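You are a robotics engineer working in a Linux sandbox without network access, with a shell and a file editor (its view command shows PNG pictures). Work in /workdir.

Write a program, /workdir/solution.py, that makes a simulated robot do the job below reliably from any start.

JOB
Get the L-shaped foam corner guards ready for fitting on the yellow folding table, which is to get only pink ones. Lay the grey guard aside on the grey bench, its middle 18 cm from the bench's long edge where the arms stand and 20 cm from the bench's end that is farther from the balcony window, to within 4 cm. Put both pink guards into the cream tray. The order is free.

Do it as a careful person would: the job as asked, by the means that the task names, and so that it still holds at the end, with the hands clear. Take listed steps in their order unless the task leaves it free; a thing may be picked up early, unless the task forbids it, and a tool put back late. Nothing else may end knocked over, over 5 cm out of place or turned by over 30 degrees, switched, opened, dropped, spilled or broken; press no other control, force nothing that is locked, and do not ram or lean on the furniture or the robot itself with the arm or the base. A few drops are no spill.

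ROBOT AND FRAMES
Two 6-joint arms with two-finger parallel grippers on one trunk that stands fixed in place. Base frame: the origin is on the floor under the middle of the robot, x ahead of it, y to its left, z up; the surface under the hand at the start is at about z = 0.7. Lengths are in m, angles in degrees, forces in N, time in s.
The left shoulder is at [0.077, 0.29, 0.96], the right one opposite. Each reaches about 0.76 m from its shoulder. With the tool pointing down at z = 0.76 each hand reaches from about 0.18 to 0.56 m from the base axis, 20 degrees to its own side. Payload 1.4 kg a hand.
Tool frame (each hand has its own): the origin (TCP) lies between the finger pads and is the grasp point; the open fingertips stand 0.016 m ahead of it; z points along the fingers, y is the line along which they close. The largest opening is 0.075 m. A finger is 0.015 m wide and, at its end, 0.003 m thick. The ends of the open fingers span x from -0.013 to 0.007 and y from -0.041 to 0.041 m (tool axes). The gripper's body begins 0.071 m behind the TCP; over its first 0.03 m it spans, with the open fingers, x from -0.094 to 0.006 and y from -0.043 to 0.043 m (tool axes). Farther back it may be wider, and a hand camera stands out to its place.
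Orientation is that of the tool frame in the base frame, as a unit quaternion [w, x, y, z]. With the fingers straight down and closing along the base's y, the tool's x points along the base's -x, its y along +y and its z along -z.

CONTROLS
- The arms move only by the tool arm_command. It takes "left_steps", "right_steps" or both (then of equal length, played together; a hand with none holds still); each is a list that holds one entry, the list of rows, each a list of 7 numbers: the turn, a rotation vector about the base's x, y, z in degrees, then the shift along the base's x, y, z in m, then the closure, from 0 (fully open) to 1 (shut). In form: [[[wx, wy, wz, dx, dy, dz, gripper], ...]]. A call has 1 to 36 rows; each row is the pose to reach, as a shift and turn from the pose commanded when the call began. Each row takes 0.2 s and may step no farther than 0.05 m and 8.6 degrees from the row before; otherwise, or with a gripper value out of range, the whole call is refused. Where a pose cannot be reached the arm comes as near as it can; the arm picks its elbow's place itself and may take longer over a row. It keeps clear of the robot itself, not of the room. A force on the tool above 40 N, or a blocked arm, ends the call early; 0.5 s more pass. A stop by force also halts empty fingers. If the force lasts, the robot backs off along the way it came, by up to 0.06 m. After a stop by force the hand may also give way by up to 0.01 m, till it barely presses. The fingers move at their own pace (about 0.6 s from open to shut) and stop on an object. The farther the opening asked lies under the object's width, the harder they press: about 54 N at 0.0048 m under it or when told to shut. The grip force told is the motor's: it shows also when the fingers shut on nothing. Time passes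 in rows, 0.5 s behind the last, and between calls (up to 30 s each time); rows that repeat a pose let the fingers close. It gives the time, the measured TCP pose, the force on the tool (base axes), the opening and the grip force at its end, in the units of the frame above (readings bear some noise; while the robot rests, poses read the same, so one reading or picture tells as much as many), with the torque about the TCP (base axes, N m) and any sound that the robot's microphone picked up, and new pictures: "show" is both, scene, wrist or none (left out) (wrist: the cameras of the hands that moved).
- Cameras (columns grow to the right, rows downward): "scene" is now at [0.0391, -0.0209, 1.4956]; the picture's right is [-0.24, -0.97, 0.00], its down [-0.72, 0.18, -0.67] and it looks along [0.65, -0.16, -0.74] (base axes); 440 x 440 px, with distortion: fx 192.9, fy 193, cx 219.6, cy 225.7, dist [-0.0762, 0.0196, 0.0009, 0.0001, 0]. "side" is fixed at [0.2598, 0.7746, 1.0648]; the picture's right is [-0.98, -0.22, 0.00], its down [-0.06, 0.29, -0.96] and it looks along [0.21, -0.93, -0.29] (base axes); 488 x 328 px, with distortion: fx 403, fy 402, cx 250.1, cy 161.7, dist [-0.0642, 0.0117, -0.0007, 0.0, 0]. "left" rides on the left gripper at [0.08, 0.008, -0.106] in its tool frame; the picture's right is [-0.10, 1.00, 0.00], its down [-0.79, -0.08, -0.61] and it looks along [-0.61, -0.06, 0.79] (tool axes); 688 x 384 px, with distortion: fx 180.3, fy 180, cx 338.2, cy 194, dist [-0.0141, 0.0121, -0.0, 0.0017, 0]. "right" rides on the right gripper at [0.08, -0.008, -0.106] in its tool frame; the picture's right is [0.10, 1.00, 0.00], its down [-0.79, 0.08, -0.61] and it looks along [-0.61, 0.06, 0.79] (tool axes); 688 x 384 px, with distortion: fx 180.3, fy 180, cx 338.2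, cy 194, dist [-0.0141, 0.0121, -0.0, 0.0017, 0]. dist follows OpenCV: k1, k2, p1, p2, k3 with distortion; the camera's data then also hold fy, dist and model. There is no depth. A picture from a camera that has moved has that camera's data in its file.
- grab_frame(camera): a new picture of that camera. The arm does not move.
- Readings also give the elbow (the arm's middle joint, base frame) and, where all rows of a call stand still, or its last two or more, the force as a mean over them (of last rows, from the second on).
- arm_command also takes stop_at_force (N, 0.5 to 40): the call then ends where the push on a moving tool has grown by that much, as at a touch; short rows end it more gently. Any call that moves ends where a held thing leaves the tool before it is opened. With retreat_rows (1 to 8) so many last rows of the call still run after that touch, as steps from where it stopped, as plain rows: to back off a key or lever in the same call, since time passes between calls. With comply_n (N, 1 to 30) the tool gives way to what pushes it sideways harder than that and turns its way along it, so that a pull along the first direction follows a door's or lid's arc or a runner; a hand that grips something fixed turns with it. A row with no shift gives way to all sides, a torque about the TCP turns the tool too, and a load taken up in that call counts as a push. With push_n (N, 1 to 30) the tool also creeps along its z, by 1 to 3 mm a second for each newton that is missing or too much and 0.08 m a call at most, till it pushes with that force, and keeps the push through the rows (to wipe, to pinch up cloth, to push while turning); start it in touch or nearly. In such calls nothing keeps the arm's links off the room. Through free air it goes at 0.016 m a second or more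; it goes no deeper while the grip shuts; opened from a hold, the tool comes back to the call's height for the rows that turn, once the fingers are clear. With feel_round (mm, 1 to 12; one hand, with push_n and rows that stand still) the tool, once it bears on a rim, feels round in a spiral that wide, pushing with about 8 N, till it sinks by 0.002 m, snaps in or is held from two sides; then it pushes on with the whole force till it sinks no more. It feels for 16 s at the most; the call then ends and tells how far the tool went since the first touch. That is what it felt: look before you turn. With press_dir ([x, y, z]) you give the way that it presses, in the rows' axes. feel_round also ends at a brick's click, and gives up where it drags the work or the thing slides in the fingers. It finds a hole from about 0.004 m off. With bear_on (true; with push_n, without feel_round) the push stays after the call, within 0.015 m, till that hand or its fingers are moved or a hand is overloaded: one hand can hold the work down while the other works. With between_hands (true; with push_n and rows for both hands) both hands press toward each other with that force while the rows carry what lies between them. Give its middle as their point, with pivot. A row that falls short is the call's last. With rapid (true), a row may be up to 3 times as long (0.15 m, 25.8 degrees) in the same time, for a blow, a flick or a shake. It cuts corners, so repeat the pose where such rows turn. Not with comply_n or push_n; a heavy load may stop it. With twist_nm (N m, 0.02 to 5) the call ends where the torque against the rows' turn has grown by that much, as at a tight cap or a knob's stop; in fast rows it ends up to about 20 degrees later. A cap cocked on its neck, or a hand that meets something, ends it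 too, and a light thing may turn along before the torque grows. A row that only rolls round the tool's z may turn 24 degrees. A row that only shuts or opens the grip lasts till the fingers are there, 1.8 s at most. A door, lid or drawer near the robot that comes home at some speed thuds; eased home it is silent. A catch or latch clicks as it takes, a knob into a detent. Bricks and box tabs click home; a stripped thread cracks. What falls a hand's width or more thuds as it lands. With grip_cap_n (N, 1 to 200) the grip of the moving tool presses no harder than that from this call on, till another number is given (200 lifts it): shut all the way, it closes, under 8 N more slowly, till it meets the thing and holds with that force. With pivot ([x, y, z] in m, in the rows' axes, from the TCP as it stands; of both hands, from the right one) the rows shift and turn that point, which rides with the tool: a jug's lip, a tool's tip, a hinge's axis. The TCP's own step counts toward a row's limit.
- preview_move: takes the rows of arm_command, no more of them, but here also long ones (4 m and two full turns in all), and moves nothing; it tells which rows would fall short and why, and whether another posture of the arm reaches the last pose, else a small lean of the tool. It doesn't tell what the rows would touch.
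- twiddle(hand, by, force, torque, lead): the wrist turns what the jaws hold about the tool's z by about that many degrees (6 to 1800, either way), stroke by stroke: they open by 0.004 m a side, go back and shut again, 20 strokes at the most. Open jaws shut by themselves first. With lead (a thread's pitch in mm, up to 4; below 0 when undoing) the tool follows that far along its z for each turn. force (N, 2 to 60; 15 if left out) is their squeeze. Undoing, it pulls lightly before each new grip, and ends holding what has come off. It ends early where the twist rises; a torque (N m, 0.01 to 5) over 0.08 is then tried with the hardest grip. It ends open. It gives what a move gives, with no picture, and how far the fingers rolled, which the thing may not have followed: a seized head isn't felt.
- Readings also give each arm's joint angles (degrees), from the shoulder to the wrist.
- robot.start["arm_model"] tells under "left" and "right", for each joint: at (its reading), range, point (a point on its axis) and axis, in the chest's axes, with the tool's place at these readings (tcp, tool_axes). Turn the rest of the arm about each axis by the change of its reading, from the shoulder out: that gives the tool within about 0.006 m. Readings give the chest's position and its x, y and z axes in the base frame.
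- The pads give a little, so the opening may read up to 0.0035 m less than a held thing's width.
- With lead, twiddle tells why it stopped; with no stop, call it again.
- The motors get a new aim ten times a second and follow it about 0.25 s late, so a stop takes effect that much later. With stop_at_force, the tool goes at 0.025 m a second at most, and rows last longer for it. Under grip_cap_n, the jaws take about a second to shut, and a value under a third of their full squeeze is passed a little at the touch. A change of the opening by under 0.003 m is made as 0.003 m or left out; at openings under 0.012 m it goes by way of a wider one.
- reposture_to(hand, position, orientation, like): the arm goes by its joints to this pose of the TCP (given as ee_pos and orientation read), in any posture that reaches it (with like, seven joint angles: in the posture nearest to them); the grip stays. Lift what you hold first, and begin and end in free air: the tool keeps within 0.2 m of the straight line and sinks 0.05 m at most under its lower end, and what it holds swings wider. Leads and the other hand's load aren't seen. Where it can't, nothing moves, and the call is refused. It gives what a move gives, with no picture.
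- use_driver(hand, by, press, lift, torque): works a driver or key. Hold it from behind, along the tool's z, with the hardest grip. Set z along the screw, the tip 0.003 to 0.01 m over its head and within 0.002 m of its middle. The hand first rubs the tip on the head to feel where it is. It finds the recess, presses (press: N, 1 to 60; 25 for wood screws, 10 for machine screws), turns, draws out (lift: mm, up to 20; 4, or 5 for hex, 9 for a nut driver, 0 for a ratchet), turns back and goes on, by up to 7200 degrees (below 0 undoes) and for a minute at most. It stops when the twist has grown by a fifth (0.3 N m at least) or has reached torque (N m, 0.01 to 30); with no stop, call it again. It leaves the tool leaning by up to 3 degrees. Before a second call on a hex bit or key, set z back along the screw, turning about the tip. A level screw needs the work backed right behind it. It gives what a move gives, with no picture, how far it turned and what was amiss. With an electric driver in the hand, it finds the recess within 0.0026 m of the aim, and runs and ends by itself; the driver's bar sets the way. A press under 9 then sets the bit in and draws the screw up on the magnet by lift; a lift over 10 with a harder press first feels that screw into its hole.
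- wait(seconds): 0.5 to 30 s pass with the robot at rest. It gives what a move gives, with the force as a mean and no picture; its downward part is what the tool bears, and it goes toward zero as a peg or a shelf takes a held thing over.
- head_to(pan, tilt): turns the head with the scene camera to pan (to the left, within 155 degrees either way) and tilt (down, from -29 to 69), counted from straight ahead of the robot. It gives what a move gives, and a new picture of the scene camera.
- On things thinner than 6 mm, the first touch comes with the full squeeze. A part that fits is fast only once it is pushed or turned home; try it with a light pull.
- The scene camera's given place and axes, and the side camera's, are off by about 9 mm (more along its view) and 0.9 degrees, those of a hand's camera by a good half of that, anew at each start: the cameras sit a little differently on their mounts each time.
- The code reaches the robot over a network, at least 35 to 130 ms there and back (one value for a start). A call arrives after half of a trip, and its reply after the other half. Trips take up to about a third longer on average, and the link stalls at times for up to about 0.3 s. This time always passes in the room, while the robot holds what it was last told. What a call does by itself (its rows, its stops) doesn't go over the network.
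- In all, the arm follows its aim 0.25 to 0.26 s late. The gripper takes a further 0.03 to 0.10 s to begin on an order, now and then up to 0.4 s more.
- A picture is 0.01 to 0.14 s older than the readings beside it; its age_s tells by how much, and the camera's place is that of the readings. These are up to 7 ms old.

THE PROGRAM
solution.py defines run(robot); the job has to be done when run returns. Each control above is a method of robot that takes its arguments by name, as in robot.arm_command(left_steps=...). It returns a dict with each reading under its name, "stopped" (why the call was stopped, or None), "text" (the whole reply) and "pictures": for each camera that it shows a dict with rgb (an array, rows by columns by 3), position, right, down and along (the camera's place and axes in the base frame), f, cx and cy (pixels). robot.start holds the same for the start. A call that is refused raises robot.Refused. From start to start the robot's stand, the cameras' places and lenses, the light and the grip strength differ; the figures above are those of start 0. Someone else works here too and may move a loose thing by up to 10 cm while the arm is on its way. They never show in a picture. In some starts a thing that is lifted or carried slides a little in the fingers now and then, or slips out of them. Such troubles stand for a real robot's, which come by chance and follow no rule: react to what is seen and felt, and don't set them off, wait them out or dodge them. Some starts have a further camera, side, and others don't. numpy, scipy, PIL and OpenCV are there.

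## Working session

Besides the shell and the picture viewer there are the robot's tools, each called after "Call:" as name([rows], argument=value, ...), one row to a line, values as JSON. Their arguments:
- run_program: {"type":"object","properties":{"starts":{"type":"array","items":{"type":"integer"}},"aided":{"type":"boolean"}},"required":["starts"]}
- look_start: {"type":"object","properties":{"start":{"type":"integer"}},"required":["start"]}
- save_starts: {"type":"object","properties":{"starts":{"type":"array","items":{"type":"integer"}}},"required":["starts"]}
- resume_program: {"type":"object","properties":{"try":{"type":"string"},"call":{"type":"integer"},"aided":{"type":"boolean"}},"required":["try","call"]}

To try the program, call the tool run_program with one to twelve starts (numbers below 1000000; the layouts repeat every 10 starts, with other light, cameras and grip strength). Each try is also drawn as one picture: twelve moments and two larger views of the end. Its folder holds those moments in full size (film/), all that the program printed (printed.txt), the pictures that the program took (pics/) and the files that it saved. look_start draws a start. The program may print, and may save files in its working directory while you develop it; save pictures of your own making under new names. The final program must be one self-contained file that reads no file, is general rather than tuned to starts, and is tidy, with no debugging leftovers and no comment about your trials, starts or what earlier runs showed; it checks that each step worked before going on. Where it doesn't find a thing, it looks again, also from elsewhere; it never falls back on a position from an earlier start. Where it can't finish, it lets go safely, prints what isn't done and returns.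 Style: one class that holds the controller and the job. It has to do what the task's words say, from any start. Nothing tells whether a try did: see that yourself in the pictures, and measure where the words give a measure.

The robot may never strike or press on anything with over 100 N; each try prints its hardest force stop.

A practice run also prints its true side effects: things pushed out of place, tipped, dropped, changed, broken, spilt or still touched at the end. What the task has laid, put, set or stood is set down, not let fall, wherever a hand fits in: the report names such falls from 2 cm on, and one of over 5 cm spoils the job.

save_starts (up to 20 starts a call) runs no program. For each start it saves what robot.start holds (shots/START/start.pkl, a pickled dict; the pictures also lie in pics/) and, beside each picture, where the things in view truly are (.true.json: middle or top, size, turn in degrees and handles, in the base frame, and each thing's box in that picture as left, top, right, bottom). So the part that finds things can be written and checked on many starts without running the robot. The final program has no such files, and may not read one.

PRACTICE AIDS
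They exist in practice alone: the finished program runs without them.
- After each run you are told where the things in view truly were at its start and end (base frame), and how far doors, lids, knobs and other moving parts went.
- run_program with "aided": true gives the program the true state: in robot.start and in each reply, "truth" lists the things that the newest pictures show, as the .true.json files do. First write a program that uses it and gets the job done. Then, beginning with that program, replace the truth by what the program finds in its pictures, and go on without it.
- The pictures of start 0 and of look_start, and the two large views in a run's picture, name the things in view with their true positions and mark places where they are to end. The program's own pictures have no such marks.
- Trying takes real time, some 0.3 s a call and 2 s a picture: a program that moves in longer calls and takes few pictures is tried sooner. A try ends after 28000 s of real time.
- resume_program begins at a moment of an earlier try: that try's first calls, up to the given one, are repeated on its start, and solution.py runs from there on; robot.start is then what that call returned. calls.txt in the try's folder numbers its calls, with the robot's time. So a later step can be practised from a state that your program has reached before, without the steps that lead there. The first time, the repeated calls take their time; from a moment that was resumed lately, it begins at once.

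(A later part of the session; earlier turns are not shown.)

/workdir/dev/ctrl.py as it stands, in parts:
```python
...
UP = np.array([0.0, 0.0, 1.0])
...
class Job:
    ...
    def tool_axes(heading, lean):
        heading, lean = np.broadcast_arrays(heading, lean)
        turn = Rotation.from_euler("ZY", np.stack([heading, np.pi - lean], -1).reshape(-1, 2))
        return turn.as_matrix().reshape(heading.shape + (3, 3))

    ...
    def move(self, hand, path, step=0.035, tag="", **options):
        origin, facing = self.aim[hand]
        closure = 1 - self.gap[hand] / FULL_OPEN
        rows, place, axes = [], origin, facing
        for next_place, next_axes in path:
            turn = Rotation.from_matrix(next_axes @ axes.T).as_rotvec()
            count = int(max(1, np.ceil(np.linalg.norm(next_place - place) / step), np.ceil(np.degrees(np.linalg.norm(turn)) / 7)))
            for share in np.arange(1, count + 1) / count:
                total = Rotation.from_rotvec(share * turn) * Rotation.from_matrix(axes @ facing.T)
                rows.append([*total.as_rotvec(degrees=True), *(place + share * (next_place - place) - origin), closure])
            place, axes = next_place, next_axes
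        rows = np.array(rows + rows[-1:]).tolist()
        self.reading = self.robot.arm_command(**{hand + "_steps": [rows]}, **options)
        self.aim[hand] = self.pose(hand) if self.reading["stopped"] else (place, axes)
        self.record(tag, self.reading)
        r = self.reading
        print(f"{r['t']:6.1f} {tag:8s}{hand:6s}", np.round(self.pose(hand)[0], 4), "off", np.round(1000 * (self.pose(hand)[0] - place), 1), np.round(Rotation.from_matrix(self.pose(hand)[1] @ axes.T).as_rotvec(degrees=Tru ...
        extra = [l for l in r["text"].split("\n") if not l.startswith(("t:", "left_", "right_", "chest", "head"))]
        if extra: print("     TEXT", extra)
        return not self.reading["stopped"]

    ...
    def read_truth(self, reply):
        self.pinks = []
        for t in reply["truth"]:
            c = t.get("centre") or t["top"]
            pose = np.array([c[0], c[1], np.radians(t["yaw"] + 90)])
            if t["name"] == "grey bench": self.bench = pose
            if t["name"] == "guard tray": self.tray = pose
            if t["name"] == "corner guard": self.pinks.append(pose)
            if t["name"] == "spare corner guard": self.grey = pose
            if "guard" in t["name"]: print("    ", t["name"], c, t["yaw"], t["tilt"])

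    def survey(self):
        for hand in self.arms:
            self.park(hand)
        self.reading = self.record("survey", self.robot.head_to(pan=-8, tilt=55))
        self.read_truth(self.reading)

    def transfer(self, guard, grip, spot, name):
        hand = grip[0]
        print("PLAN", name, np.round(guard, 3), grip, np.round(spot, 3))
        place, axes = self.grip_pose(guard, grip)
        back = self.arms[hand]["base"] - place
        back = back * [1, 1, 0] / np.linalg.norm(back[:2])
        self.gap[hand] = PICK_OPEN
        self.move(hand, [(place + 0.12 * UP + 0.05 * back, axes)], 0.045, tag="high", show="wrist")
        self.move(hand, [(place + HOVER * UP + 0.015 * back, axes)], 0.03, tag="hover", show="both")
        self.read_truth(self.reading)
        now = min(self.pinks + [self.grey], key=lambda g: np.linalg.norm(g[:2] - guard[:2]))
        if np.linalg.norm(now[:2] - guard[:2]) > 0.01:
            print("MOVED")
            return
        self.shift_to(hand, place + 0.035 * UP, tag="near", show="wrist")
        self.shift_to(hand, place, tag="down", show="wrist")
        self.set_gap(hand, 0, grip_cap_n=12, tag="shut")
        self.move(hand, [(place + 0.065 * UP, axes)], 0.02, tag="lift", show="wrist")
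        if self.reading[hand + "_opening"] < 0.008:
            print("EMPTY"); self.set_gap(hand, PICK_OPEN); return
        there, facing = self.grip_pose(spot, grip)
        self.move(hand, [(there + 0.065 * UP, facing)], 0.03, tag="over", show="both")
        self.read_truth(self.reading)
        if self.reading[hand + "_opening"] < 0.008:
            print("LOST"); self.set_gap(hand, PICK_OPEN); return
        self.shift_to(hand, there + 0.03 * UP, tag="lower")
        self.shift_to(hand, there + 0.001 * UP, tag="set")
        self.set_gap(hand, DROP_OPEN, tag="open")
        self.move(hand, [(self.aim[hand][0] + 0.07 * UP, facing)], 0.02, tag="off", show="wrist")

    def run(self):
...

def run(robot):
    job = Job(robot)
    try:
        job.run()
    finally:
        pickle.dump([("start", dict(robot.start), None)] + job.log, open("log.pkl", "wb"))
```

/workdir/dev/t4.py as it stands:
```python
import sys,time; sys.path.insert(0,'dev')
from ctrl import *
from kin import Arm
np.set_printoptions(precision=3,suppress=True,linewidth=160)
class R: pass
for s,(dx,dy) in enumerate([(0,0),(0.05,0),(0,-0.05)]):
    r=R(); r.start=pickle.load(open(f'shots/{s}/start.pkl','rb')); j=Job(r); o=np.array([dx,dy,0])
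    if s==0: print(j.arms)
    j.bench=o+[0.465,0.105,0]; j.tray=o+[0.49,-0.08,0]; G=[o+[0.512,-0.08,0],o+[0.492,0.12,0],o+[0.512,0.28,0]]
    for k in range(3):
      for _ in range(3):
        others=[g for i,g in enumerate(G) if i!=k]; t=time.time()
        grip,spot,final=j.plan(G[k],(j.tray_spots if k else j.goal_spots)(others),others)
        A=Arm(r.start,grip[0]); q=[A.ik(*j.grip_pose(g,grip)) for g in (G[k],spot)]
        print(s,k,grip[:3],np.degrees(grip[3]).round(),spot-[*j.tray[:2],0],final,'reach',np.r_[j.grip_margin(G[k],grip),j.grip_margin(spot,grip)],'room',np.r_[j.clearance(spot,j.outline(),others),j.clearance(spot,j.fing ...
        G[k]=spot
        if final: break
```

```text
     TEXT ["right joints allow a turn about the tool's z of: [140.0, -100.0]"]
     spare corner guard [0.562, -0.08, 0.719] -90.0 90
     corner guard [0.542, 0.12, 0.717] -90.0 90
     guard tray [0.54, -0.08, 0.717] -90.0 0
     corner guard [0.562, 0.28, 0.717] -90.0 90
  14.8 near    right  [ 0.571  -0.0548  0.7554] off [-2.1 -1.6  3.8] [-0.   0.2  0.2] [-10.8, -5.7, 2.8] 0.066 0.1 
     TEXT ["right joints allow a turn about the tool's z of: [140.0, -100.0]"]
  16.2 down    right  [ 0.5731 -0.0534  0.7226] off [-1.6 -0.2  4.4] [-0.1  0.2  0.3] [-5.3, -1.7, 1.7] 0.066 0.0 
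     TEXT ["right joints allow a turn about the tool's z of: [140.0, -100.0]"]
  19.6 shut    right  [ 0.5774 -0.052   0.7237] off [2.7 1.2 5.5] [ 0.4 -0.5  0.2] [5.2, 2.2, -0.6] 0.0286 8.6 
     TEXT ["right joints allow a turn about the tool's z of: [140.0, -100.0]"]
  21.8 lift    right  [ 0.5711 -0.0549  0.7761] off [ -1.5  -0.1 -10.9] [-0.3  1.   0.3] [8.7, 3.5, -2.0] 0.023 10.8 
     TEXT ["right joints allow a turn about the tool's z of: [140.0, -100.0]"]
  24.3 over    right  [ 0.5616 -0.2766  0.7795] off [ 1.  -1.8 -7.5] [-0.4  0.4 -0.2] [5.7, 0.0, -1.0] 0.0226 8.4 
     TEXT ["right joints allow a turn about the tool's z of: [160.0, -70.0]"]
     spare corner guard [0.55, -0.305, 0.78] -90.0 97
     corner guard [0.542, 0.12, 0.717] -90.0 90
     guard tray [0.54, -0.08, 0.717] -90.0 0
     corner guard [0.562, 0.28, 0.717] -90.0 90
Traceback (most recent call last):
  File "solution.py", line 294, in run
    job.run()
    ~~~~~~~^^
  File "solution.py", line 287, in run
    self.transfer(guard, plan[0], plan[1], name)
    ~~~~~~~~~~~~~^^^^^^^^^^^^^^^^^^^^^^^^^^^^^^^
  File "solution.py", line 269, in transfer
    self.read_truth(self.reading)
    ~~~~~~~~~~~~~~~^^^^^^^^^^^^^^
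  File "solution.py", line 234, in read_truth
    pose = np.array([c[0], c[1], np.radians(t["yaw"] + 90)])
                                            ~^^^^^^^
KeyError: 'yaw'

start 5: the program crashed; ended at 23 s after 10 calls; force stops 0; side effects: spare guard is still touched; picture: runs/004_start5/film.png
truly, at the start (base frame, m): spare corner guard middle [0.512, -0.13, 0.719], turned -90.0 degrees; grey bench top [0.465, 0.055, 0.7], turned -90.0 degrees; corner guard middle [0.492, 0.07, 0.717], turned -90.0 degrees; guard tray middle [0.49, -0.13, 0.717], turned -90.0 degrees; corner guard middle [0.512, 0.23, 0.717], turned -90.0 degrees
truly, at the end (base frame, m): spare corner guard middle [0.489, -0.341, 0.786], turned -84.0 degrees; grey bench top [0.465, 0.055, 0.7], turned -90.0 degrees; corner guard middle [0.492, 0.07, 0.717], turned -90.0 degrees; guard tray middle [0.489, -0.131, 0.717], turned -90.0 degrees; corner guard middle [0.512, 0.23, 0.717], turned -90.0 degrees; spray bottle middle [0.89, -0.495, 0.835], turned 80.0 degrees; spray bottle trigger middle [0.884, -0.531, 0.925], turned to -0.0 degrees (shut 0.0, open 20.0)
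truly, parts that move: spray bottle trigger turns from 0 (shut) to 20 (open) degrees: -0 at the start, -0 to -0 on the way, -0 at the end
  0.  ]
  11.1 high    right  [ 0.4755 -0.17    0.8434] off [0.6 0.1 1.4] [ 0.3 -0.7  0.1] [-5.9, -2.0, -0.6] 0.0661 0.1 
     TEXT ["right joints allow a turn about the tool's z of: [50.0, -180.0]"]
  12.5 hover   right  [ 0.5087 -0.1606  0.7956] off [ 0.4 -0.9  3.6] [ 0.2 -0.5  0.1] [-5.9, -1.9, 0.3] 0.0661 0.1 
     TEXT ["right joints allow a turn about the tool's z of: [50.0, -180.0]"]
     spare corner guard [0.512, -0.13, 0.719] -90.0 90
     corner guard [0.492, 0.07, 0.717] -90.0 90
     guard tray [0.49, -0.13, 0.717] -90.0 0
     corner guard [0.512, 0.23, 0.717] -90.0 90
  14.0 near    right  [ 0.5208 -0.1554  0.7584] off [-1.4 -1.1  5. ] [ 0.1 -0.1  0. ] [-5.4, -1.5, 1.6] 0.0661 0.1 
     TEXT ["right joints allow a turn about the tool's z of: [50.0, -180.0]"]
  15.4 down    right  [ 0.5247 -0.1544  0.7235] off [ 0.7 -0.3  6.5] [ 0.2 -0.5 -0.1] [-1.7, -1.1, 1.2] 0.0661 0.1 
     TEXT ["right joints allow a turn about the tool's z of: [50.0, -180.0]"]
  18.9 shut    right  [ 0.5254 -0.1546  0.7211] off [ 1.4 -0.5  4.1] [ 0.2 -0.4 -0.2] [2.6, 0.6, 1.7] 0.0277 6.9 
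     TEXT ["right joints allow a turn about the tool's z of: [50.0, -180.0]"]
  20.5 lift    right  [ 0.5186 -0.157   0.7777] off [-4.  -1.8 -9.3] [-0.5  1.1 -0. ] [1.0, 0.3, -1.9] 0.021 7.7 
     TEXT ["right joints allow a turn about the tool's z of: [50.0, -180.0]"]
  23.0 over    right  [ 0.5061 -0.3752  0.783 ] off [-4.5  0.  -4. ] [-0.   0.9 -0.3] [-4.4, 0.8, -1.5] 0.0185 8.8 
     TEXT ["right joints allow a turn about the tool's z of: [80.0, -160.0]"]
     spare corner guard [0.488, -0.341, 0.786] -84.0 112
     corner guard [0.492, 0.07, 0.717] -90.0 90
     guard tray [0.489, -0.131, 0.717] -90.0 0
     corner guard [0.512, 0.23, 0.717] -90.0 90
Traceback (most recent call last):
  File "solution.py", line 294, in run
    job.run()
    ~~~~~~~^^
  File "solution.py", line 287, in run
    self.transfer(guard, plan[0], plan[1], name)
    ~~~~~~~~~~~~~^^^^^^^^^^^^^^^^^^^^^^^^^^^^^^^
  File "solution.py", line 269, in transfer
    self.read_truth(self.reading)
    ~~~~~~~~~~~~~~~^^^^^^^^^^^^^^
  File "solution.py", line 234, in read_truth
    pose = np.array([c[0], c[1], np.radians(t["yaw"] + 90)])
                                            ~^^^^^^^
KeyError: 'yaw'

start 6: the program crashed; ended at 23 s after 10 calls; force stops 0; side effects: spare guard is still touched; picture: runs/004_start6/film.png
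truly, at the start (base frame, m): spare corner guard middle [0.512, -0.08, 0.719], turned -90.0 degrees; grey bench top [0.465, 0.105, 0.7], turned -90.0 degrees; corner guard middle [0.492, 0.12, 0.717], turned -90.0 degrees; guard tray middle [0.49, -0.08, 0.717], turned -90.0 degrees; corner guard middle [0.512, 0.28, 0.717], turned -90.0 degrees
truly, at the end (base frame, m): spare corner guard middle [0.496, -0.302, 0.782], turned -88.0 degrees; grey bench top [0.465, 0.105, 0.7], turned -90.0 degrees; corner guard middle [0.492, 0.12, 0.717], turned -90.0 degrees; guard tray middle [0.49, -0.08, 0.717], turned -90.0 degrees; corner guard middle [0.512, 0.28, 0.717], turned -90.0 degrees; spray bottle middle [0.89, -0.445, 0.835], turned 80.0 degrees; spray bottle trigger middle [0.884, -0.481, 0.925], turned to -0.0 degrees (shut 0.0, open 20.0)
truly, parts that move: spray bottle trigger turns from 0 (shut) to 20 (open) degrees: -0 at the start, -0 to -0 on the way, -0 at the end
4)) [ 0.5 -0.3  0. ]
  11.1 high    right  [ 0.4769 -0.1231  0.8445] off [0.4 1.5 2.5] [ 0.1 -0.2  0.1] [-8.4, -4.6, -0.4] 0.066 0.0 
     TEXT ["right joints allow a turn about the tool's z of: [50.0, -190.0]"]
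  12.5 hover   right  [ 0.5073 -0.11    0.7961] off [-1.5  1.   4.1] [0.2 0.1 0.1] [-5.3, -3.4, 0.8] 0.066 0.2 
     TEXT ["right joints allow a turn about the tool's z of: [50.0, -190.0]"]
     spare corner guard [0.512, -0.08, 0.719] -90.0 90
     corner guard [0.492, 0.12, 0.717] -90.0 90
     guard tray [0.49, -0.08, 0.717] -90.0 0
     corner guard [0.512, 0.28, 0.717] -90.0 90
  13.9 near    right  [ 0.5233 -0.1043  0.7563] off [-0.8  1.9  3.4] [ 0.1  0.  -0.1] [-8.2, -3.4, 1.1] 0.066 0.0 
     TEXT ["right joints allow a turn about the tool's z of: [50.0, -190.0]"]
  15.3 down    right  [ 0.525  -0.1042  0.7253] off [1.6 2.9 6.7] [ 0.3 -0.4 -0. ] [-6.2, -2.9, 2.1] 0.066 0.1 
     TEXT ["right joints allow a turn about the tool's z of: [50.0, -190.0]"]
  18.7 shut    right  [ 0.5234 -0.1053  0.7219] off [0.  1.8 3.3] [ 0.1 -0.1  0.2] [-7.1, -2.7, 1.5] 0.0282 10.1 
     TEXT ["right joints allow a turn about the tool's z of: [50.0, -190.0]"]
  20.7 lift    right  [ 0.5191 -0.1066  0.7789] off [-3.5 -1.4 -8.1] [-0.4  1.1  0.2] [5.2, 2.1, -1.3] 0.0224 8.5 
     TEXT ["right joints allow a turn about the tool's z of: [50.0, -190.0]"]
  23.1 over    right  [ 0.5087 -0.3272  0.7825] off [-1.9 -2.  -4.5] [-0.2  0.9 -0.2] [4.4, 0.0, -1.2] 0.0222 8.3 
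     TEXT ["right joints allow a turn about the tool's z of: [70.0, -160.0]"]
     spare corner guard [0.496, -0.302, 0.782] -88.0 92
     corner guard [0.492, 0.12, 0.717] -90.0 90
     guard tray [0.49, -0.08, 0.717] -90.0 0
     corner guard [0.512, 0.28, 0.717] -90.0 90
Traceback (most recent call last):
  File "solution.py", line 294, in run
    job.run()
    ~~~~~~~^^
  File "solution.py", line 287, in run
    self.transfer(guard, plan[0], plan[1], name)
    ~~~~~~~~~~~~~^^^^^^^^^^^^^^^^^^^^^^^^^^^^^^^
  File "solution.py", line 269, in transfer
    self.read_truth(self.reading)
    ~~~~~~~~~~~~~~~^^^^^^^^^^^^^^
  File "solution.py", line 234, in read_truth
    pose = np.array([c[0], c[1], np.radians(t["yaw"] + 90)])
                                            ~^^^^^^^
KeyError: 'yaw'

start 7: the program ran to its end; ended at 122 s after 56 calls; force stops 0; side effects: none; picture: runs/004_start7/film.png
truly, at the start (base frame, m): spare corner guard middle [0.562, -0.08, 0.719], turned -90.0 degrees; grey bench top [0.515, 0.105, 0.7], turned -90.0 degrees; corner guard middle [0.542, 0.12, 0.717], turned -90.0 degrees; guard tray middle [0.54, -0.08, 0.717], turned -90.0 degrees; corner guard middle [0.562, 0.28, 0.717], turned -90.0 degrees
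truly, at the end (base frame, m): spare corner guard middle [0.547, -0.301, 0.717], turned -88.0 degrees; grey bench top [0.515, 0.105, 0.7], turned -90.0 degrees; corner guard middle [0.503, -0.039, 0.719], turned -134.0 degrees; guard tray middle [0.54, -0.08, 0.717], turned -90.0 degrees; corner guard middle [0.564, -0.103, 0.719], turned -90.0 degrees
, -0.301, 0.717] -88.0 90
     corner guard [0.503, -0.039, 0.719] -134.0 90
     guard tray [0.54, -0.08, 0.717] -90.0 0
     corner guard [0.449, 0.083, 0.717] -58.0 90
  99.8 near    right  [0.4457 0.1084 0.7574] off [ 0.9 -4.9  4. ] [-0.2 -0.2 -0.4] [-3.6, -4.2, 1.5] 0.0663 0.0 
     TEXT ["right joints allow a turn about the tool's z of: [150.0, -90.0]"]
 101.2 down    right  [0.4463 0.1137 0.7248] off [ 2.6 -1.2  6.8] [ 0.3 -0.6 -0.1] [-2.1, -3.8, 2.8] 0.0663 0.0 
     TEXT ["right joints allow a turn about the tool's z of: [150.0, -90.0]"]
 104.6 shut    right  [0.4455 0.1136 0.7213] off [ 1.8 -1.3  3.3] [ 0.3 -0.3 -0.2] [-5.0, -5.4, 3.0] 0.0289 10.1 
     TEXT ["right joints allow a turn about the tool's z of: [150.0, -90.0]"]
 106.2 lift    right  [0.4397 0.1073 0.7775] off [-4.9 -2.7 -9.5] [-0.6  0.4 -0.1] [1.1, 0.4, -2.9] 0.0252 7.6 
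     TEXT ["right joints allow a turn about the tool's z of: [150.0, -90.0]"]
 108.6 over    right  [ 0.5766 -0.0734  0.7924] off [1.  1.4 5.4] [ 0.2 -0.7  0.5] [-11.1, -2.9, 1.6] 0.0238 8.2 
     TEXT ["right joints allow a turn about the tool's z of: [140.0, -100.0]"]
     spare corner guard [0.547, -0.301, 0.717] -88.0 90
     corner guard [0.503, -0.039, 0.719] -134.0 90
     guard tray [0.54, -0.08, 0.717] -90.0 0
     corner guard [0.565, -0.1, 0.791] -89.0 92
 110.0 lower   right  [ 0.5755 -0.0739  0.7556] off [0.9 2.3 9. ] [ 0.2 -0.8  0.4] [0.4, -0.7, 1.5] 0.0238 8.2 
     TEXT ["right joints allow a turn about the tool's z of: [140.0, -100.0]"]
 111.4 set     right  [ 0.5747 -0.0763  0.7216] off [0.  0.8 7.6] [ 0.  -0.5  0.1] [-6.0, -1.1, 2.7] 0.0238 8.4 
     TEXT ["right joints allow a turn about the tool's z of: [140.0, -100.0]"]
 113.7 open    right  [ 0.5746 -0.0752  0.7221] off [-0.1  1.9  8.1] [ 0.2 -0.6  0.3] [-0.8, 0.1, 0.4] 0.0456 0.0 
     TEXT ["right joints allow a turn about the tool's z of: [140.0, -100.0]"]
 115.3 off     right  [ 0.5695 -0.0772  0.7727] off [ -5.2  -0.1 -11.3] [-0.4  0.8  0.2] [-0.6, 0.3, -2.8] 0.0456 0.1 
     TEXT ["right joints allow a turn about the tool's z of: [140.0, -100.0]"]
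 119.5 park    right  [ 0.2185 -0.5465  0.9486] off [-1.5  3.5 -1.4] [-0.3 -0.5  0.4] [-1.4, 4.0, -2.1] 0.0456 0.0 
     TEXT ["right joints allow a turn about the tool's z of: [120.0, -120.0]"]
     spare corner guard [0.547, -0.301, 0.717] -88.0 90
     corner guard [0.503, -0.039, 0.719] -134.0 90
     guard tray [0.54, -0.08, 0.717] -90.0 0
     corner guard [0.564, -0.103, 0.719] -90.0 90

start 8: the program crashed; ended at 23 s after 10 calls; force stops 0; side effects: spare guard is still touched; picture: runs/004_start8/film.png
truly, at the start (base frame, m): spare corner guard middle [0.512, -0.13, 0.719], turned -90.0 degrees; grey bench top [0.465, 0.055, 0.7], turned -90.0 degrees; corner guard middle [0.492, 0.07, 0.717], turned -90.0 degrees; guard tray middle [0.49, -0.13, 0.717], turned -90.0 degrees; corner guard middle [0.512, 0.23, 0.717], turned -90.0 degrees
truly, at the end (base frame, m): spare corner guard middle [0.494, -0.342, 0.783], turned -91.0 degrees; grey bench top [0.465, 0.055, 0.7], turned -90.0 degrees; corner guard middle [0.492, 0.07, 0.717], turned -90.0 degrees; guard tray middle [0.49, -0.13, 0.717], turned -90.0 degrees; corner guard middle [0.512, 0.23, 0.717], turned -90.0 degrees; spray bottle middle [0.89, -0.495, 0.835], turned 80.0 degrees; spray bottle trigger middle [0.884, -0.531, 0.925], turned to -0.0 degrees (shut 0.0, open 20.0)
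truly, parts that move: spray bottle trigger turns from 0 (shut) to 20 (open) degrees: -0 at the start, -0 to -0 on the way, -0 at the end
[ 0.5  -0.35  0.  ]
  10.8 high    right  [ 0.4729 -0.1679  0.8441] off [-2.   2.2  2.1] [ 0.2 -0.4  0.2] [-5.2, -1.0, 0.1] 0.066 0.0 
     TEXT ["right joints allow a turn about the tool's z of: [50.0, -180.0]"]
  12.2 hover   right  [ 0.5065 -0.1596  0.795 ] off [-1.8  0.1  3. ] [ 0.1 -0.1  0.2] [-5.8, -2.3, -0.1] 0.066 0.0 
     TEXT ["right joints allow a turn about the tool's z of: [50.0, -180.0]"]
     spare corner guard [0.512, -0.13, 0.719] -90.0 90
     corner guard [0.492, 0.07, 0.717] -90.0 90
     guard tray [0.49, -0.13, 0.717] -90.0 0
     corner guard [0.512, 0.23, 0.717] -90.0 90
  13.6 near    right  [ 0.5232 -0.1536  0.7592] off [-1.2  1.7  5.2] [ 0.2 -0.2  0.2] [-0.6, -0.8, 0.2] 0.066 0.0 
     TEXT ["right joints allow a turn about the tool's z of: [50.0, -180.0]"]
  15.0 down    right  [ 0.5271 -0.1553  0.7237] off [3.3 1.6 6.9] [ 0.3 -0.6 -0. ] [-1.4, 0.0, 0.0] 0.066 0.1 
     TEXT ["right joints allow a turn about the tool's z of: [50.0, -180.0]"]
  18.4 shut    right  [ 0.5272 -0.1563  0.7213] off [3.4 0.6 4.5] [ 0.2 -0.6 -0. ] [6.1, 2.6, 0.7] 0.0286 8.5 
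     TEXT ["right joints allow a turn about the tool's z of: [50.0, -180.0]"]
  20.9 lift    right  [ 0.5194 -0.1571  0.7835] off [-3.2 -1.9 -3.5] [0.  0.6 0.1] [10.7, 2.2, -1.3] 0.0222 9.4 
     TEXT ["right joints allow a turn about the tool's z of: [50.0, -180.0]"]
  23.3 over    right  [ 0.5071 -0.373   0.7815] off [-3.5  2.2 -5.5] [-0.4  1.1 -0.3] [-0.8, 0.9, -0.5] 0.0207 9.3 
     TEXT ["right joints allow a turn about the tool's z of: [80.0, -160.0]"]
     spare corner guard [0.494, -0.342, 0.783] -91.0 93
     corner guard [0.492, 0.07, 0.717] -90.0 90
     guard tray [0.49, -0.13, 0.717] -90.0 0
     corner guard [0.512, 0.23, 0.717] -90.0 90
Traceback (most recent call last):
  File "solution.py", line 294, in run
    job.run()
    ~~~~~~~^^
  File "solution.py", line 287, in run
    self.transfer(guard, plan[0], plan[1], name)
    ~~~~~~~~~~~~~^^^^^^^^^^^^^^^^^^^^^^^^^^^^^^^
  File "solution.py", line 269, in transfer
    self.read_truth(self.reading)
    ~~~~~~~~~~~~~~~^^^^^^^^^^^^^^
  File "solution.py", line 234, in read_truth
    pose = np.array([c[0], c[1], np.radians(t["yaw"] + 90)])
                                            ~^^^^^^^
KeyError: 'yaw'

start 9: the program crashed; ended at 23 s after 10 calls; force stops 0; side effects: spare guard is still touched; picture: runs/004_start9/film.png
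truly, at the start (base frame, m): spare corner guard middle [0.512, -0.13, 0.719], turned -90.0 degrees; grey bench top [0.465, 0.055, 0.7], turned -90.0 degrees; corner guard middle [0.492, 0.07, 0.717], turned -90.0 degrees; guard tray middle [0.49, -0.13, 0.717], turned -90.0 degrees; corner guard middle [0.512, 0.23, 0.717], turned -90.0 degrees
truly, at the end (base frame, m): spare corner guard middle [0.488, -0.343, 0.786], turned -84.0 degrees; grey bench top [0.465, 0.055, 0.7], turned -90.0 degrees; corner guard middle [0.492, 0.07, 0.717], turned -90.0 degrees; guard tray middle [0.489, -0.131, 0.717], turned -90.0 degrees; corner guard middle [0.512, 0.23, 0.717], turned -90.0 degrees; spray bottle middle [0.89, -0.495, 0.835], turned 80.0 degrees; spray bottle trigger middle [0.884, -0.531, 0.925], turned to -0.0 degrees (shut 0.0, open 20.0)
truly, parts that move: spray bottle trigger turns from 0 (shut) to 20 (open) degrees: -0 at the start, -0 to -0 on the way, -0 at the end
.  ]
  11.0 high    right  [ 0.4749 -0.1705  0.8457] off [ 0.  -0.4  3.7] [ 0.3 -0.5  0.2] [-5.7, -2.7, 0.2] 0.0661 0.0 
     TEXT ["right joints allow a turn about the tool's z of: [50.0, -180.0]"]
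  12.4 hover   right  [ 0.5073 -0.1609  0.7957] off [-1.  -1.2  3.7] [ 0.1 -0.1  0.3] [-6.4, -2.1, 1.1] 0.0661 0.0 
     TEXT ["right joints allow a turn about the tool's z of: [50.0, -180.0]"]
     spare corner guard [0.512, -0.13, 0.719] -90.0 90
     corner guard [0.492, 0.07, 0.717] -90.0 90
     guard tray [0.49, -0.13, 0.717] -90.0 0
     corner guard [0.512, 0.23, 0.717] -90.0 90
  13.8 near    right  [ 0.5236 -0.1552  0.7578] off [ 0.  -1.2  4.5] [ 0.2 -0.2  0.2] [-6.3, -2.2, 2.2] 0.0661 0.1 
     TEXT ["right joints allow a turn about the tool's z of: [50.0, -180.0]"]
  15.1 down    right  [ 0.527  -0.1541  0.7253] off [ 4.4 -0.1  7.8] [ 0.3 -0.8  0.1] [0.2, -1.1, 1.8] 0.0661 0.0 
     TEXT ["right joints allow a turn about the tool's z of: [50.0, -180.0]"]
  18.7 shut    right  [ 0.5263 -0.1532  0.7216] off [3.7 0.8 4.1] [ 0.4 -0.7 -0. ] [2.7, 0.8, 0.3] 0.0269 3.7 
     TEXT ["right joints allow a turn about the tool's z of: [50.0, -180.0]"]
  20.3 lift    right  [ 0.5181 -0.1569  0.7765] off [ -4.5  -1.7 -10.5] [-0.   1.  -0.1] [0.6, -1.1, -2.4] 0.0206 7.2 
     TEXT ["right joints allow a turn about the tool's z of: [50.0, -180.0]"]
  22.7 over    right  [ 0.506  -0.3749  0.7812] off [-4.6  0.3 -5.8] [ 0.1  1.  -0.3] [-2.8, 1.2, -1.6] 0.0189 7.0 
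     TEXT ["right joints allow a turn about the tool's z of: [80.0, -160.0]"]
     spare corner guard [0.488, -0.343, 0.786] -84.0 105
     corner guard [0.492, 0.07, 0.717] -90.0 90
     guard tray [0.489, -0.131, 0.717] -90.0 0
     corner guard [0.512, 0.23, 0.717] -90.0 90
Traceback (most recent call last):
  File "solution.py", line 294, in run
    job.run()
    ~~~~~~~^^
  File "solution.py", line 287, in run
    self.transfer(guard, plan[0], plan[1], name)
    ~~~~~~~~~~~~~^^^^^^^^^^^^^^^^^^^^^^^^^^^^^^^
  File "solution.py", line 269, in transfer
    self.read_truth(self.reading)
    ~~~~~~~~~~~~~~~^^^^^^^^^^^^^^
  File "solution.py", line 234, in read_truth
    pose = np.array([c[0], c[1], np.radians(t["yaw"] + 90)])
                                            ~^^^^^^^
KeyError: 'yaw'

start 10: the program crashed; ended at 23 s after 10 calls; force stops 0; side effects: spare guard is still touched; picture: runs/004_start10/film.png
truly, at the start (base frame, m): spare corner guard middle [0.512, -0.08, 0.719], turned -90.0 degrees; grey bench top [0.465, 0.105, 0.7], turned -90.0 degrees; corner guard middle [0.492, 0.12, 0.717], turned -90.0 degrees; guard tray middle [0.49, -0.08, 0.717], turned -90.0 degrees; corner guard middle [0.512, 0.28, 0.717], turned -90.0 degrees
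truly, at the end (base frame, m): spare corner guard middle [0.499, -0.302, 0.78], turned -95.0 degrees; grey bench top [0.465, 0.105, 0.7], turned -90.0 degrees; corner guard middle [0.492, 0.12, 0.717], turned -90.0 degrees; guard tray middle [0.49, -0.08, 0.717], turned -90.0 degrees; corner guard middle [0.512, 0.28, 0.717], turned -90.0 degrees; spray bottle middle [0.89, -0.445, 0.835], turned 80.0 degrees; spray bottle trigger middle [0.884, -0.481, 0.925], turned to -0.0 degrees (shut 0.0, open 20.0)
truly, parts that move: spray bottle trigger turns from 0 (shut) to 20 (open) degrees: -0 at the start, -0 to -0 on the way, -0 at the end
4)) [ 0.5 -0.3  0. ]
  11.3 high    right  [ 0.4749 -0.1234  0.8462] off [-1.6  1.2  4.2] [ 0.3 -0.   0.3] [-9.2, -5.4, -0.3] 0.066 0.0 
     TEXT ["right joints allow a turn about the tool's z of: [50.0, -190.0]"]
  12.7 hover   right  [ 0.5052 -0.1121  0.7955] off [-3.6 -1.1  3.5] [0.2 0.4 0.2] [-5.0, -2.3, 1.0] 0.066 0.2 
     TEXT ["right joints allow a turn about the tool's z of: [50.0, -190.0]"]
     spare corner guard [0.512, -0.08, 0.719] -90.0 90
     corner guard [0.492, 0.12, 0.717] -90.0 90
     guard tray [0.49, -0.08, 0.717] -90.0 0
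     corner guard [0.512, 0.28, 0.717] -90.0 90
  14.1 near    right  [ 0.5219 -0.1046  0.7566] off [-4.3 -0.5  3.1] [0.1 0.4 0.2] [-5.7, -1.9, 1.1] 0.066 0.1 
     TEXT ["right joints allow a turn about the tool's z of: [50.0, -190.0]"]
  15.4 down    right  [ 0.5254 -0.1039  0.722 ] off [-1.5  0.8  3.1] [0.2 0.4 0.1] [-6.6, -2.5, 1.4] 0.066 0.0 
     TEXT ["right joints allow a turn about the tool's z of: [50.0, -190.0]"]
  18.8 shut    right  [ 0.5282 -0.1043  0.7214] off [1.3 0.4 2.5] [ 0.2 -0.1  0.1] [-11.3, -4.5, 2.2] 0.0287 9.3 
     TEXT ["right joints allow a turn about the tool's z of: [50.0, -190.0]"]
  20.3 lift    right  [ 0.519  -0.1084  0.7781] off [-3.6 -3.2 -8.9] [-0.3  1.2  0.2] [-0.6, 0.2, -2.3] 0.0248 7.4 
     TEXT ["right joints allow a turn about the tool's z of: [50.0, -190.0]"]
  22.7 over    right  [ 0.5053 -0.3276  0.7802] off [-5.3 -2.4 -6.8] [-0.3  0.8 -0.4] [5.2, 1.9, 0.7] 0.0232 8.7 
     TEXT ["right joints allow a turn about the tool's z of: [70.0, -160.0]"]
     spare corner guard [0.499, -0.302, 0.781] -95.0 95
     corner guard [0.492, 0.12, 0.717] -90.0 90
     guard tray [0.49, -0.08, 0.717] -90.0 0
     corner guard [0.512, 0.28, 0.717] -90.0 90
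Traceback (most recent call last):
  File "solution.py", line 294, in run
    job.run()
    ~~~~~~~^^
  File "solution.py", line 287, in run
    self.transfer(guard, plan[0], plan[1], name)
    ~~~~~~~~~~~~~^^^^^^^^^^^^^^^^^^^^^^^^^^^^^^^
  File "solution.py", line 269, in transfer
    self.read_truth(self.reading)
    ~~~~~~~~~~~~~~~^^^^^^^^^^^^^^
  File "solution.py", line 234, in read_truth
    pose = np.array([c[0], c[1], np.radians(t["yaw"] + 90)])
                                            ~^^^^^^^
KeyError: 'yaw'

start 11: the program crashed; ended at 70 s after 31 calls; force stops 0; side effects: none; picture: runs/004_start11/film.png
truly, at the start (base frame, m): spare corner guard middle [0.562, -0.08, 0.719], turned -90.0 degrees; grey bench top [0.515, 0.105, 0.7], turned -90.0 degrees; corner guard middle [0.542, 0.12, 0.717], turned -90.0 degrees; guard tray middle [0.54, -0.08, 0.717], turned -90.0 degrees; corner guard middle [0.562, 0.28, 0.717], turned -90.0 degrees
truly, at the end (base frame, m): spare corner guard middle [0.553, -0.301, 0.717], turned -77.0 degrees; grey bench top [0.515, 0.105, 0.7], turned -90.0 degrees; corner guard middle [0.502, -0.035, 0.719], turned -130.0 degrees; guard tray middle [0.543, -0.08, 0.717], turned -90.0 degrees; corner guard middle [0.562, 0.28, 0.717], turned -90.0 degrees; inner table legs middle [0.931, 0.471, 0.982], turned to -0.0 degrees (shut 0.0, open 60.0)
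truly, parts that move: inner table legs turns from 0 (shut) to 60 (open) degrees: -0 at the start, -0 to -0 on the way, -0 at the end
6  0.7] [-0.2, 0.2, 1.1] 0.0226 7.9 
     TEXT ["left joints allow a turn about the tool's z of: [150.0, -80.0]"]
  56.0 set     left   [ 0.5314 -0.028   0.7248] off [ 4.6 -1.6 10.7] [-0.5 -0.8  0.5] [0.2, 0.2, 2.7] 0.0226 8.5 
     TEXT ["left joints allow a turn about the tool's z of: [150.0, -80.0]"]
  57.5 open    left   [ 0.5314 -0.0275  0.7244] off [ 4.6 -1.1 10.3] [-0.3 -0.7  0.4] [-1.0, 1.1, 1.8] 0.0456 0.0 
     TEXT ["left joints allow a turn about the tool's z of: [150.0, -80.0]"]
  59.1 off     left   [ 0.5252 -0.0219  0.7721] off [ -1.6   4.5 -12. ] [0.8 0.8 0.4] [0.7, 0.0, -2.2] 0.0456 0.1 
     TEXT ["left joints allow a turn about the tool's z of: [150.0, -80.0]"]
  63.1 park    left   [0.219  0.5493 0.9499] off [-1.  -0.7 -0.1] [0.2 0.2 0.1] [-1.2, -3.4, -2.0] 0.0456 0.0 
     TEXT ["left joints allow a turn about the tool's z of: [120.0, -120.0]"]
     spare corner guard [0.553, -0.301, 0.717] -77.0 90
     corner guard [0.502, -0.035, 0.719] -130.0 90
     guard tray [0.543, -0.08, 0.717] -90.0 0
     corner guard [0.562, 0.28, 0.717] -90.0 90
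PLAN pink [0.562 0.28  0.   ] ('left', 1, 0, np.float64(0.2617993877991494)) [0.455 0.085 0.524]
  68.8 high    left   [0.5217 0.305  0.8463] off [-0.9  0.3  4.3] [-0.4 -0.4 -0.4] [-9.1, 0.4, 0.3] 0.0656 0.0 
     TEXT ["left joints allow a turn about the tool's z of: [170.0, -70.0]"]
  70.3 hover   left   [0.5556 0.3059 0.796 ] off [-2.   0.8  4. ] [-0.3  0.1 -0.1] [-6.8, 1.0, -0.1] 0.0656 0.0 
     TEXT ["left joints allow a turn about the tool's z of: [170.0, -70.0]"]
     spare corner guard [0.553, -0.301, 0.717] -77.0 90
     corner guard [0.502, -0.035, 0.719] -130.0 90
     guard tray [0.543, -0.08, 0.717] -90.0 0
     corner guard [0.562, 0.28, 0.717] -90.0 90
Traceback (most recent call last):
  File "solution.py", line 294, in run
    job.run()
    ~~~~~~~^^
  File "solution.py", line 287, in run
    self.transfer(guard, plan[0], plan[1], name)
    ~~~~~~~~~~~~~^^^^^^^^^^^^^^^^^^^^^^^^^^^^^^^
  File "solution.py", line 256, in transfer
    self.read_truth(self.reading)
    ~~~~~~~~~~~~~~~^^^^^^^^^^^^^^
  File "solution.py", line 234, in read_truth
    pose = np.array([c[0], c[1], np.radians(t["yaw"] + 90)])
                                            ~^^^^^^^
KeyError: 'yaw'

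start 12: the program crashed; ended at 23 s after 10 calls; force stops 0; side effects: spare guard is still touched; picture: runs/004_start12/film.png
truly, at the start (base frame, m): spare corner guard middle [0.512, -0.13, 0.719], turned -90.0 degrees; grey bench top [0.465, 0.055, 0.7], turned -90.0 degrees; corner guard middle [0.492, 0.07, 0.717], turned -90.0 degrees; guard tray middle [0.49, -0.13, 0.717], turned -90.0 degrees; corner guard middle [0.512, 0.23, 0.717], turned -90.0 degrees
truly, at the end (base frame, m): spare corner guard middle [0.496, -0.35, 0.782], turned -90.0 degrees; grey bench top [0.465, 0.055, 0.7], turned -90.0 degrees; corner guard middle [0.492, 0.07, 0.717], turned -90.0 degrees; guard tray middle [0.49, -0.13, 0.717], turned -90.0 degrees; corner guard middle [0.512, 0.23, 0.717], turned -90.0 degrees; spray bottle middle [0.89, -0.495, 0.835], turned 80.0 degrees; spray bottle trigger middle [0.884, -0.531, 0.925], turned to -0.0 degrees (shut 0.0, open 20.0)
truly, parts that move: spray bottle trigger turns from 0 (shut) to 20 (open) degrees: -0 at the start, -0 to -0 on the way, -0 at the end
[ 0.5  -0.35  0.  ]
  11.1 high    right  [ 0.4747 -0.1706  0.845 ] off [-0.2 -0.5  3. ] [ 0.1 -0.1  0.3] [-5.8, -2.2, -0.2] 0.066 0.0 
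     TEXT ["right joints allow a turn about the tool's z of: [50.0, -180.0]"]
  12.6 hover   right  [ 0.5069 -0.1607  0.7963] off [-1.4 -1.   4.3] [-0.   0.2  0.1] [-5.1, -2.0, -0.3] 0.066 0.1 
     TEXT ["right joints allow a turn about the tool's z of: [50.0, -180.0]"]
     spare corner guard [0.512, -0.13, 0.719] -90.0 90
     corner guard [0.492, 0.07, 0.717] -90.0 90
     guard tray [0.49, -0.13, 0.717] -90.0 0
     corner guard [0.512, 0.23, 0.717] -90.0 90
  14.0 near    right  [ 0.5226 -0.1546  0.7565] off [-1.4 -0.4  3.8] [0.  0.3 0. ] [-5.9, -2.6, 0.6] 0.066 0.1 
     TEXT ["right joints allow a turn about the tool's z of: [50.0, -180.0]"]
  15.4 down    right  [ 0.5287 -0.1535  0.726 ] off [4.7 1.3 7.8] [ 0.2 -0.8  0.1] [-0.3, 0.0, 2.8] 0.066 0.0 
     TEXT ["right joints allow a turn about the tool's z of: [50.0, -180.0]"]
  19.0 shut    right  [ 0.527  -0.1535  0.7228] off [3.  1.3 4.6] [ 0.2 -0.5  0.1] [-0.7, 0.4, 0.9] 0.0281 7.5 
     TEXT ["right joints allow a turn about the tool's z of: [50.0, -180.0]"]
  20.6 lift    right  [ 0.5185 -0.1563  0.7772] off [-4.1 -1.1 -9.8] [-0.2  1.   0.1] [2.0, 0.3, -1.7] 0.0247 7.3 
     TEXT ["right joints allow a turn about the tool's z of: [50.0, -180.0]"]
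  23.0 over    right  [ 0.5082 -0.3751  0.7827] off [-2.4  0.1 -4.3] [-0.2  0.5 -0.2] [-3.6, 0.7, -0.1] 0.0234 9.3 
     TEXT ["right joints allow a turn about the tool's z of: [80.0, -160.0]"]
     spare corner guard [0.496, -0.35, 0.782] -90.0 94
     corner guard [0.492, 0.07, 0.717] -90.0 90
     guard tray [0.49, -0.13, 0.717] -90.0 0
     corner guard [0.512, 0.23, 0.717] -90.0 90
Traceback (most recent call last):
  File "solution.py", line 294, in run
    job.run()
    ~~~~~~~^^
  File "solution.py", line 287, in run
    self.transfer(guard, plan[0], plan[1], name)
    ~~~~~~~~~~~~~^^^^^^^^^^^^^^^^^^^^^^^^^^^^^^^
  File "solution.py", line 269, in transfer
    self.read_truth(self.reading)
    ~~~~~~~~~~~~~~~^^^^^^^^^^^^^^
  File "solution.py", line 234, in read_truth
    pose = np.array([c[0], c[1], np.radians(t["yaw"] + 90)])
                                            ~^^^^^^^
KeyError: 'yaw'
```

```bash
cd /workdir; python3 - <<'EOF'
s=open('dev/ctrl.py').read()
s=s.replace('''            c = t.get("centre") or t["top"]
''','''            if "yaw" not in t: continue
            c = t.get("centre") or t["top"]
''')
s=s.replace('''if not l.startswith(("t:", "left_", "right_", "chest", "head"))]''','''if not l.startswith(("t:", "left_", "right_", "chest", "head")) and "joints allow" not in l]''')
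s=s.replace('''def run(robot):
    job''','''def run(robot):
    import sys
    sys.stdout = open("debug.txt", "w", buffering=1)
    job''')
s=s.replace('''        turn = Rotation.from_euler("ZY", np.stack([heading, np.pi - lean], -1).reshape(-1, 2))
        return turn.as_matrix().reshape(heading.shape + (3, 3))''','''        ahead = np.stack([np.cos(heading), np.sin(heading), np.zeros(heading.shape)], -1)
        c, s = np.cos(lean)[..., None], np.sin(lean)[..., None]
        return np.stack([-c * ahead - s * UP, np.cross(UP, ahead), s * ahead - c * UP], -1)''')
s=s.replace("grip_cap_n=12","grip_cap_n=self.force()")
s=s.replace('''    def survey(self):''','''    def force(self):
        f = float(np.random.default_rng().choice([5, 8, 12, 20]))
        print("FORCE", f)
        return f

    def survey(self):''')
open('dev/ctrl.py','w').write(s)
EOF
python3 dev/t4.py | sed 's/np.float64//g' | tail -4 | cut -c1-150; cp dev/ctrl.py solution.py
```

```text
2 0 ('right', -1, 0) 10.0 [ 0.01 -0.22  0.  ] True reach [0.038 0.065] room [0.079 0.118] 1.06 [array([65., 46., 61.]), array([78., 36., 34.])]
2 1 ('left', -1, 0) 30.0 [-0.035  0.04   5.76 ] True reach [0.094 0.026] room [0.018 0.014] 3.04 [array([ 88.,   8., -14.]), array([ 57.,  27., -27.])
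2 2 ('left', 1, 0) 10.0 [-0.07   0.185  0.   ] False reach [0.058 0.078] room [0.044 0.083] 1.61 [array([74., 39., 49.]), array([88., 36., 74.])]
2 2 ('right', -1, 0) 10.0 [ 0.025 -0.025  0.   ] True reach [0.028 0.042] room [0.024 0.013] 1.35 [array([59., 53., 85.]), array([67., 45., 58.])]
```

Call:
run_program(starts=[5], aided=true)

```text
start 5: the program ran to its end; ended at 121 s after 56 calls; force stops 0; side effects: none; picture: runs/005_start5/film.png
truly, at the start (base frame, m): spare corner guard middle [0.512, -0.13, 0.719], turned -90.0 degrees; grey bench top [0.465, 0.055, 0.7], turned -90.0 degrees; corner guard middle [0.492, 0.07, 0.717], turned -90.0 degrees; guard tray middle [0.49, -0.13, 0.717], turned -90.0 degrees; corner guard middle [0.512, 0.23, 0.717], turned -90.0 degrees
truly, at the end (base frame, m): spare corner guard middle [0.501, -0.344, 0.717], turned -101.0 degrees; grey bench top [0.465, 0.055, 0.7], turned -90.0 degrees; corner guard middle [0.46, -0.081, 0.719], turned -127.0 degrees; guard tray middle [0.49, -0.13, 0.717], turned -90.0 degrees; corner guard middle [0.502, -0.145, 0.719], turned -103.0 degrees
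truly, parts that move: spray bottle trigger turns from 0 (shut) to 20 (open) degrees: -0 at the start, -0 to -0 on the way, -0 at the end; inner table legs turns from 0 (shut) to 60 (open) degrees: -0 at the start, -0 to -0 on the way, -0 at the end
```

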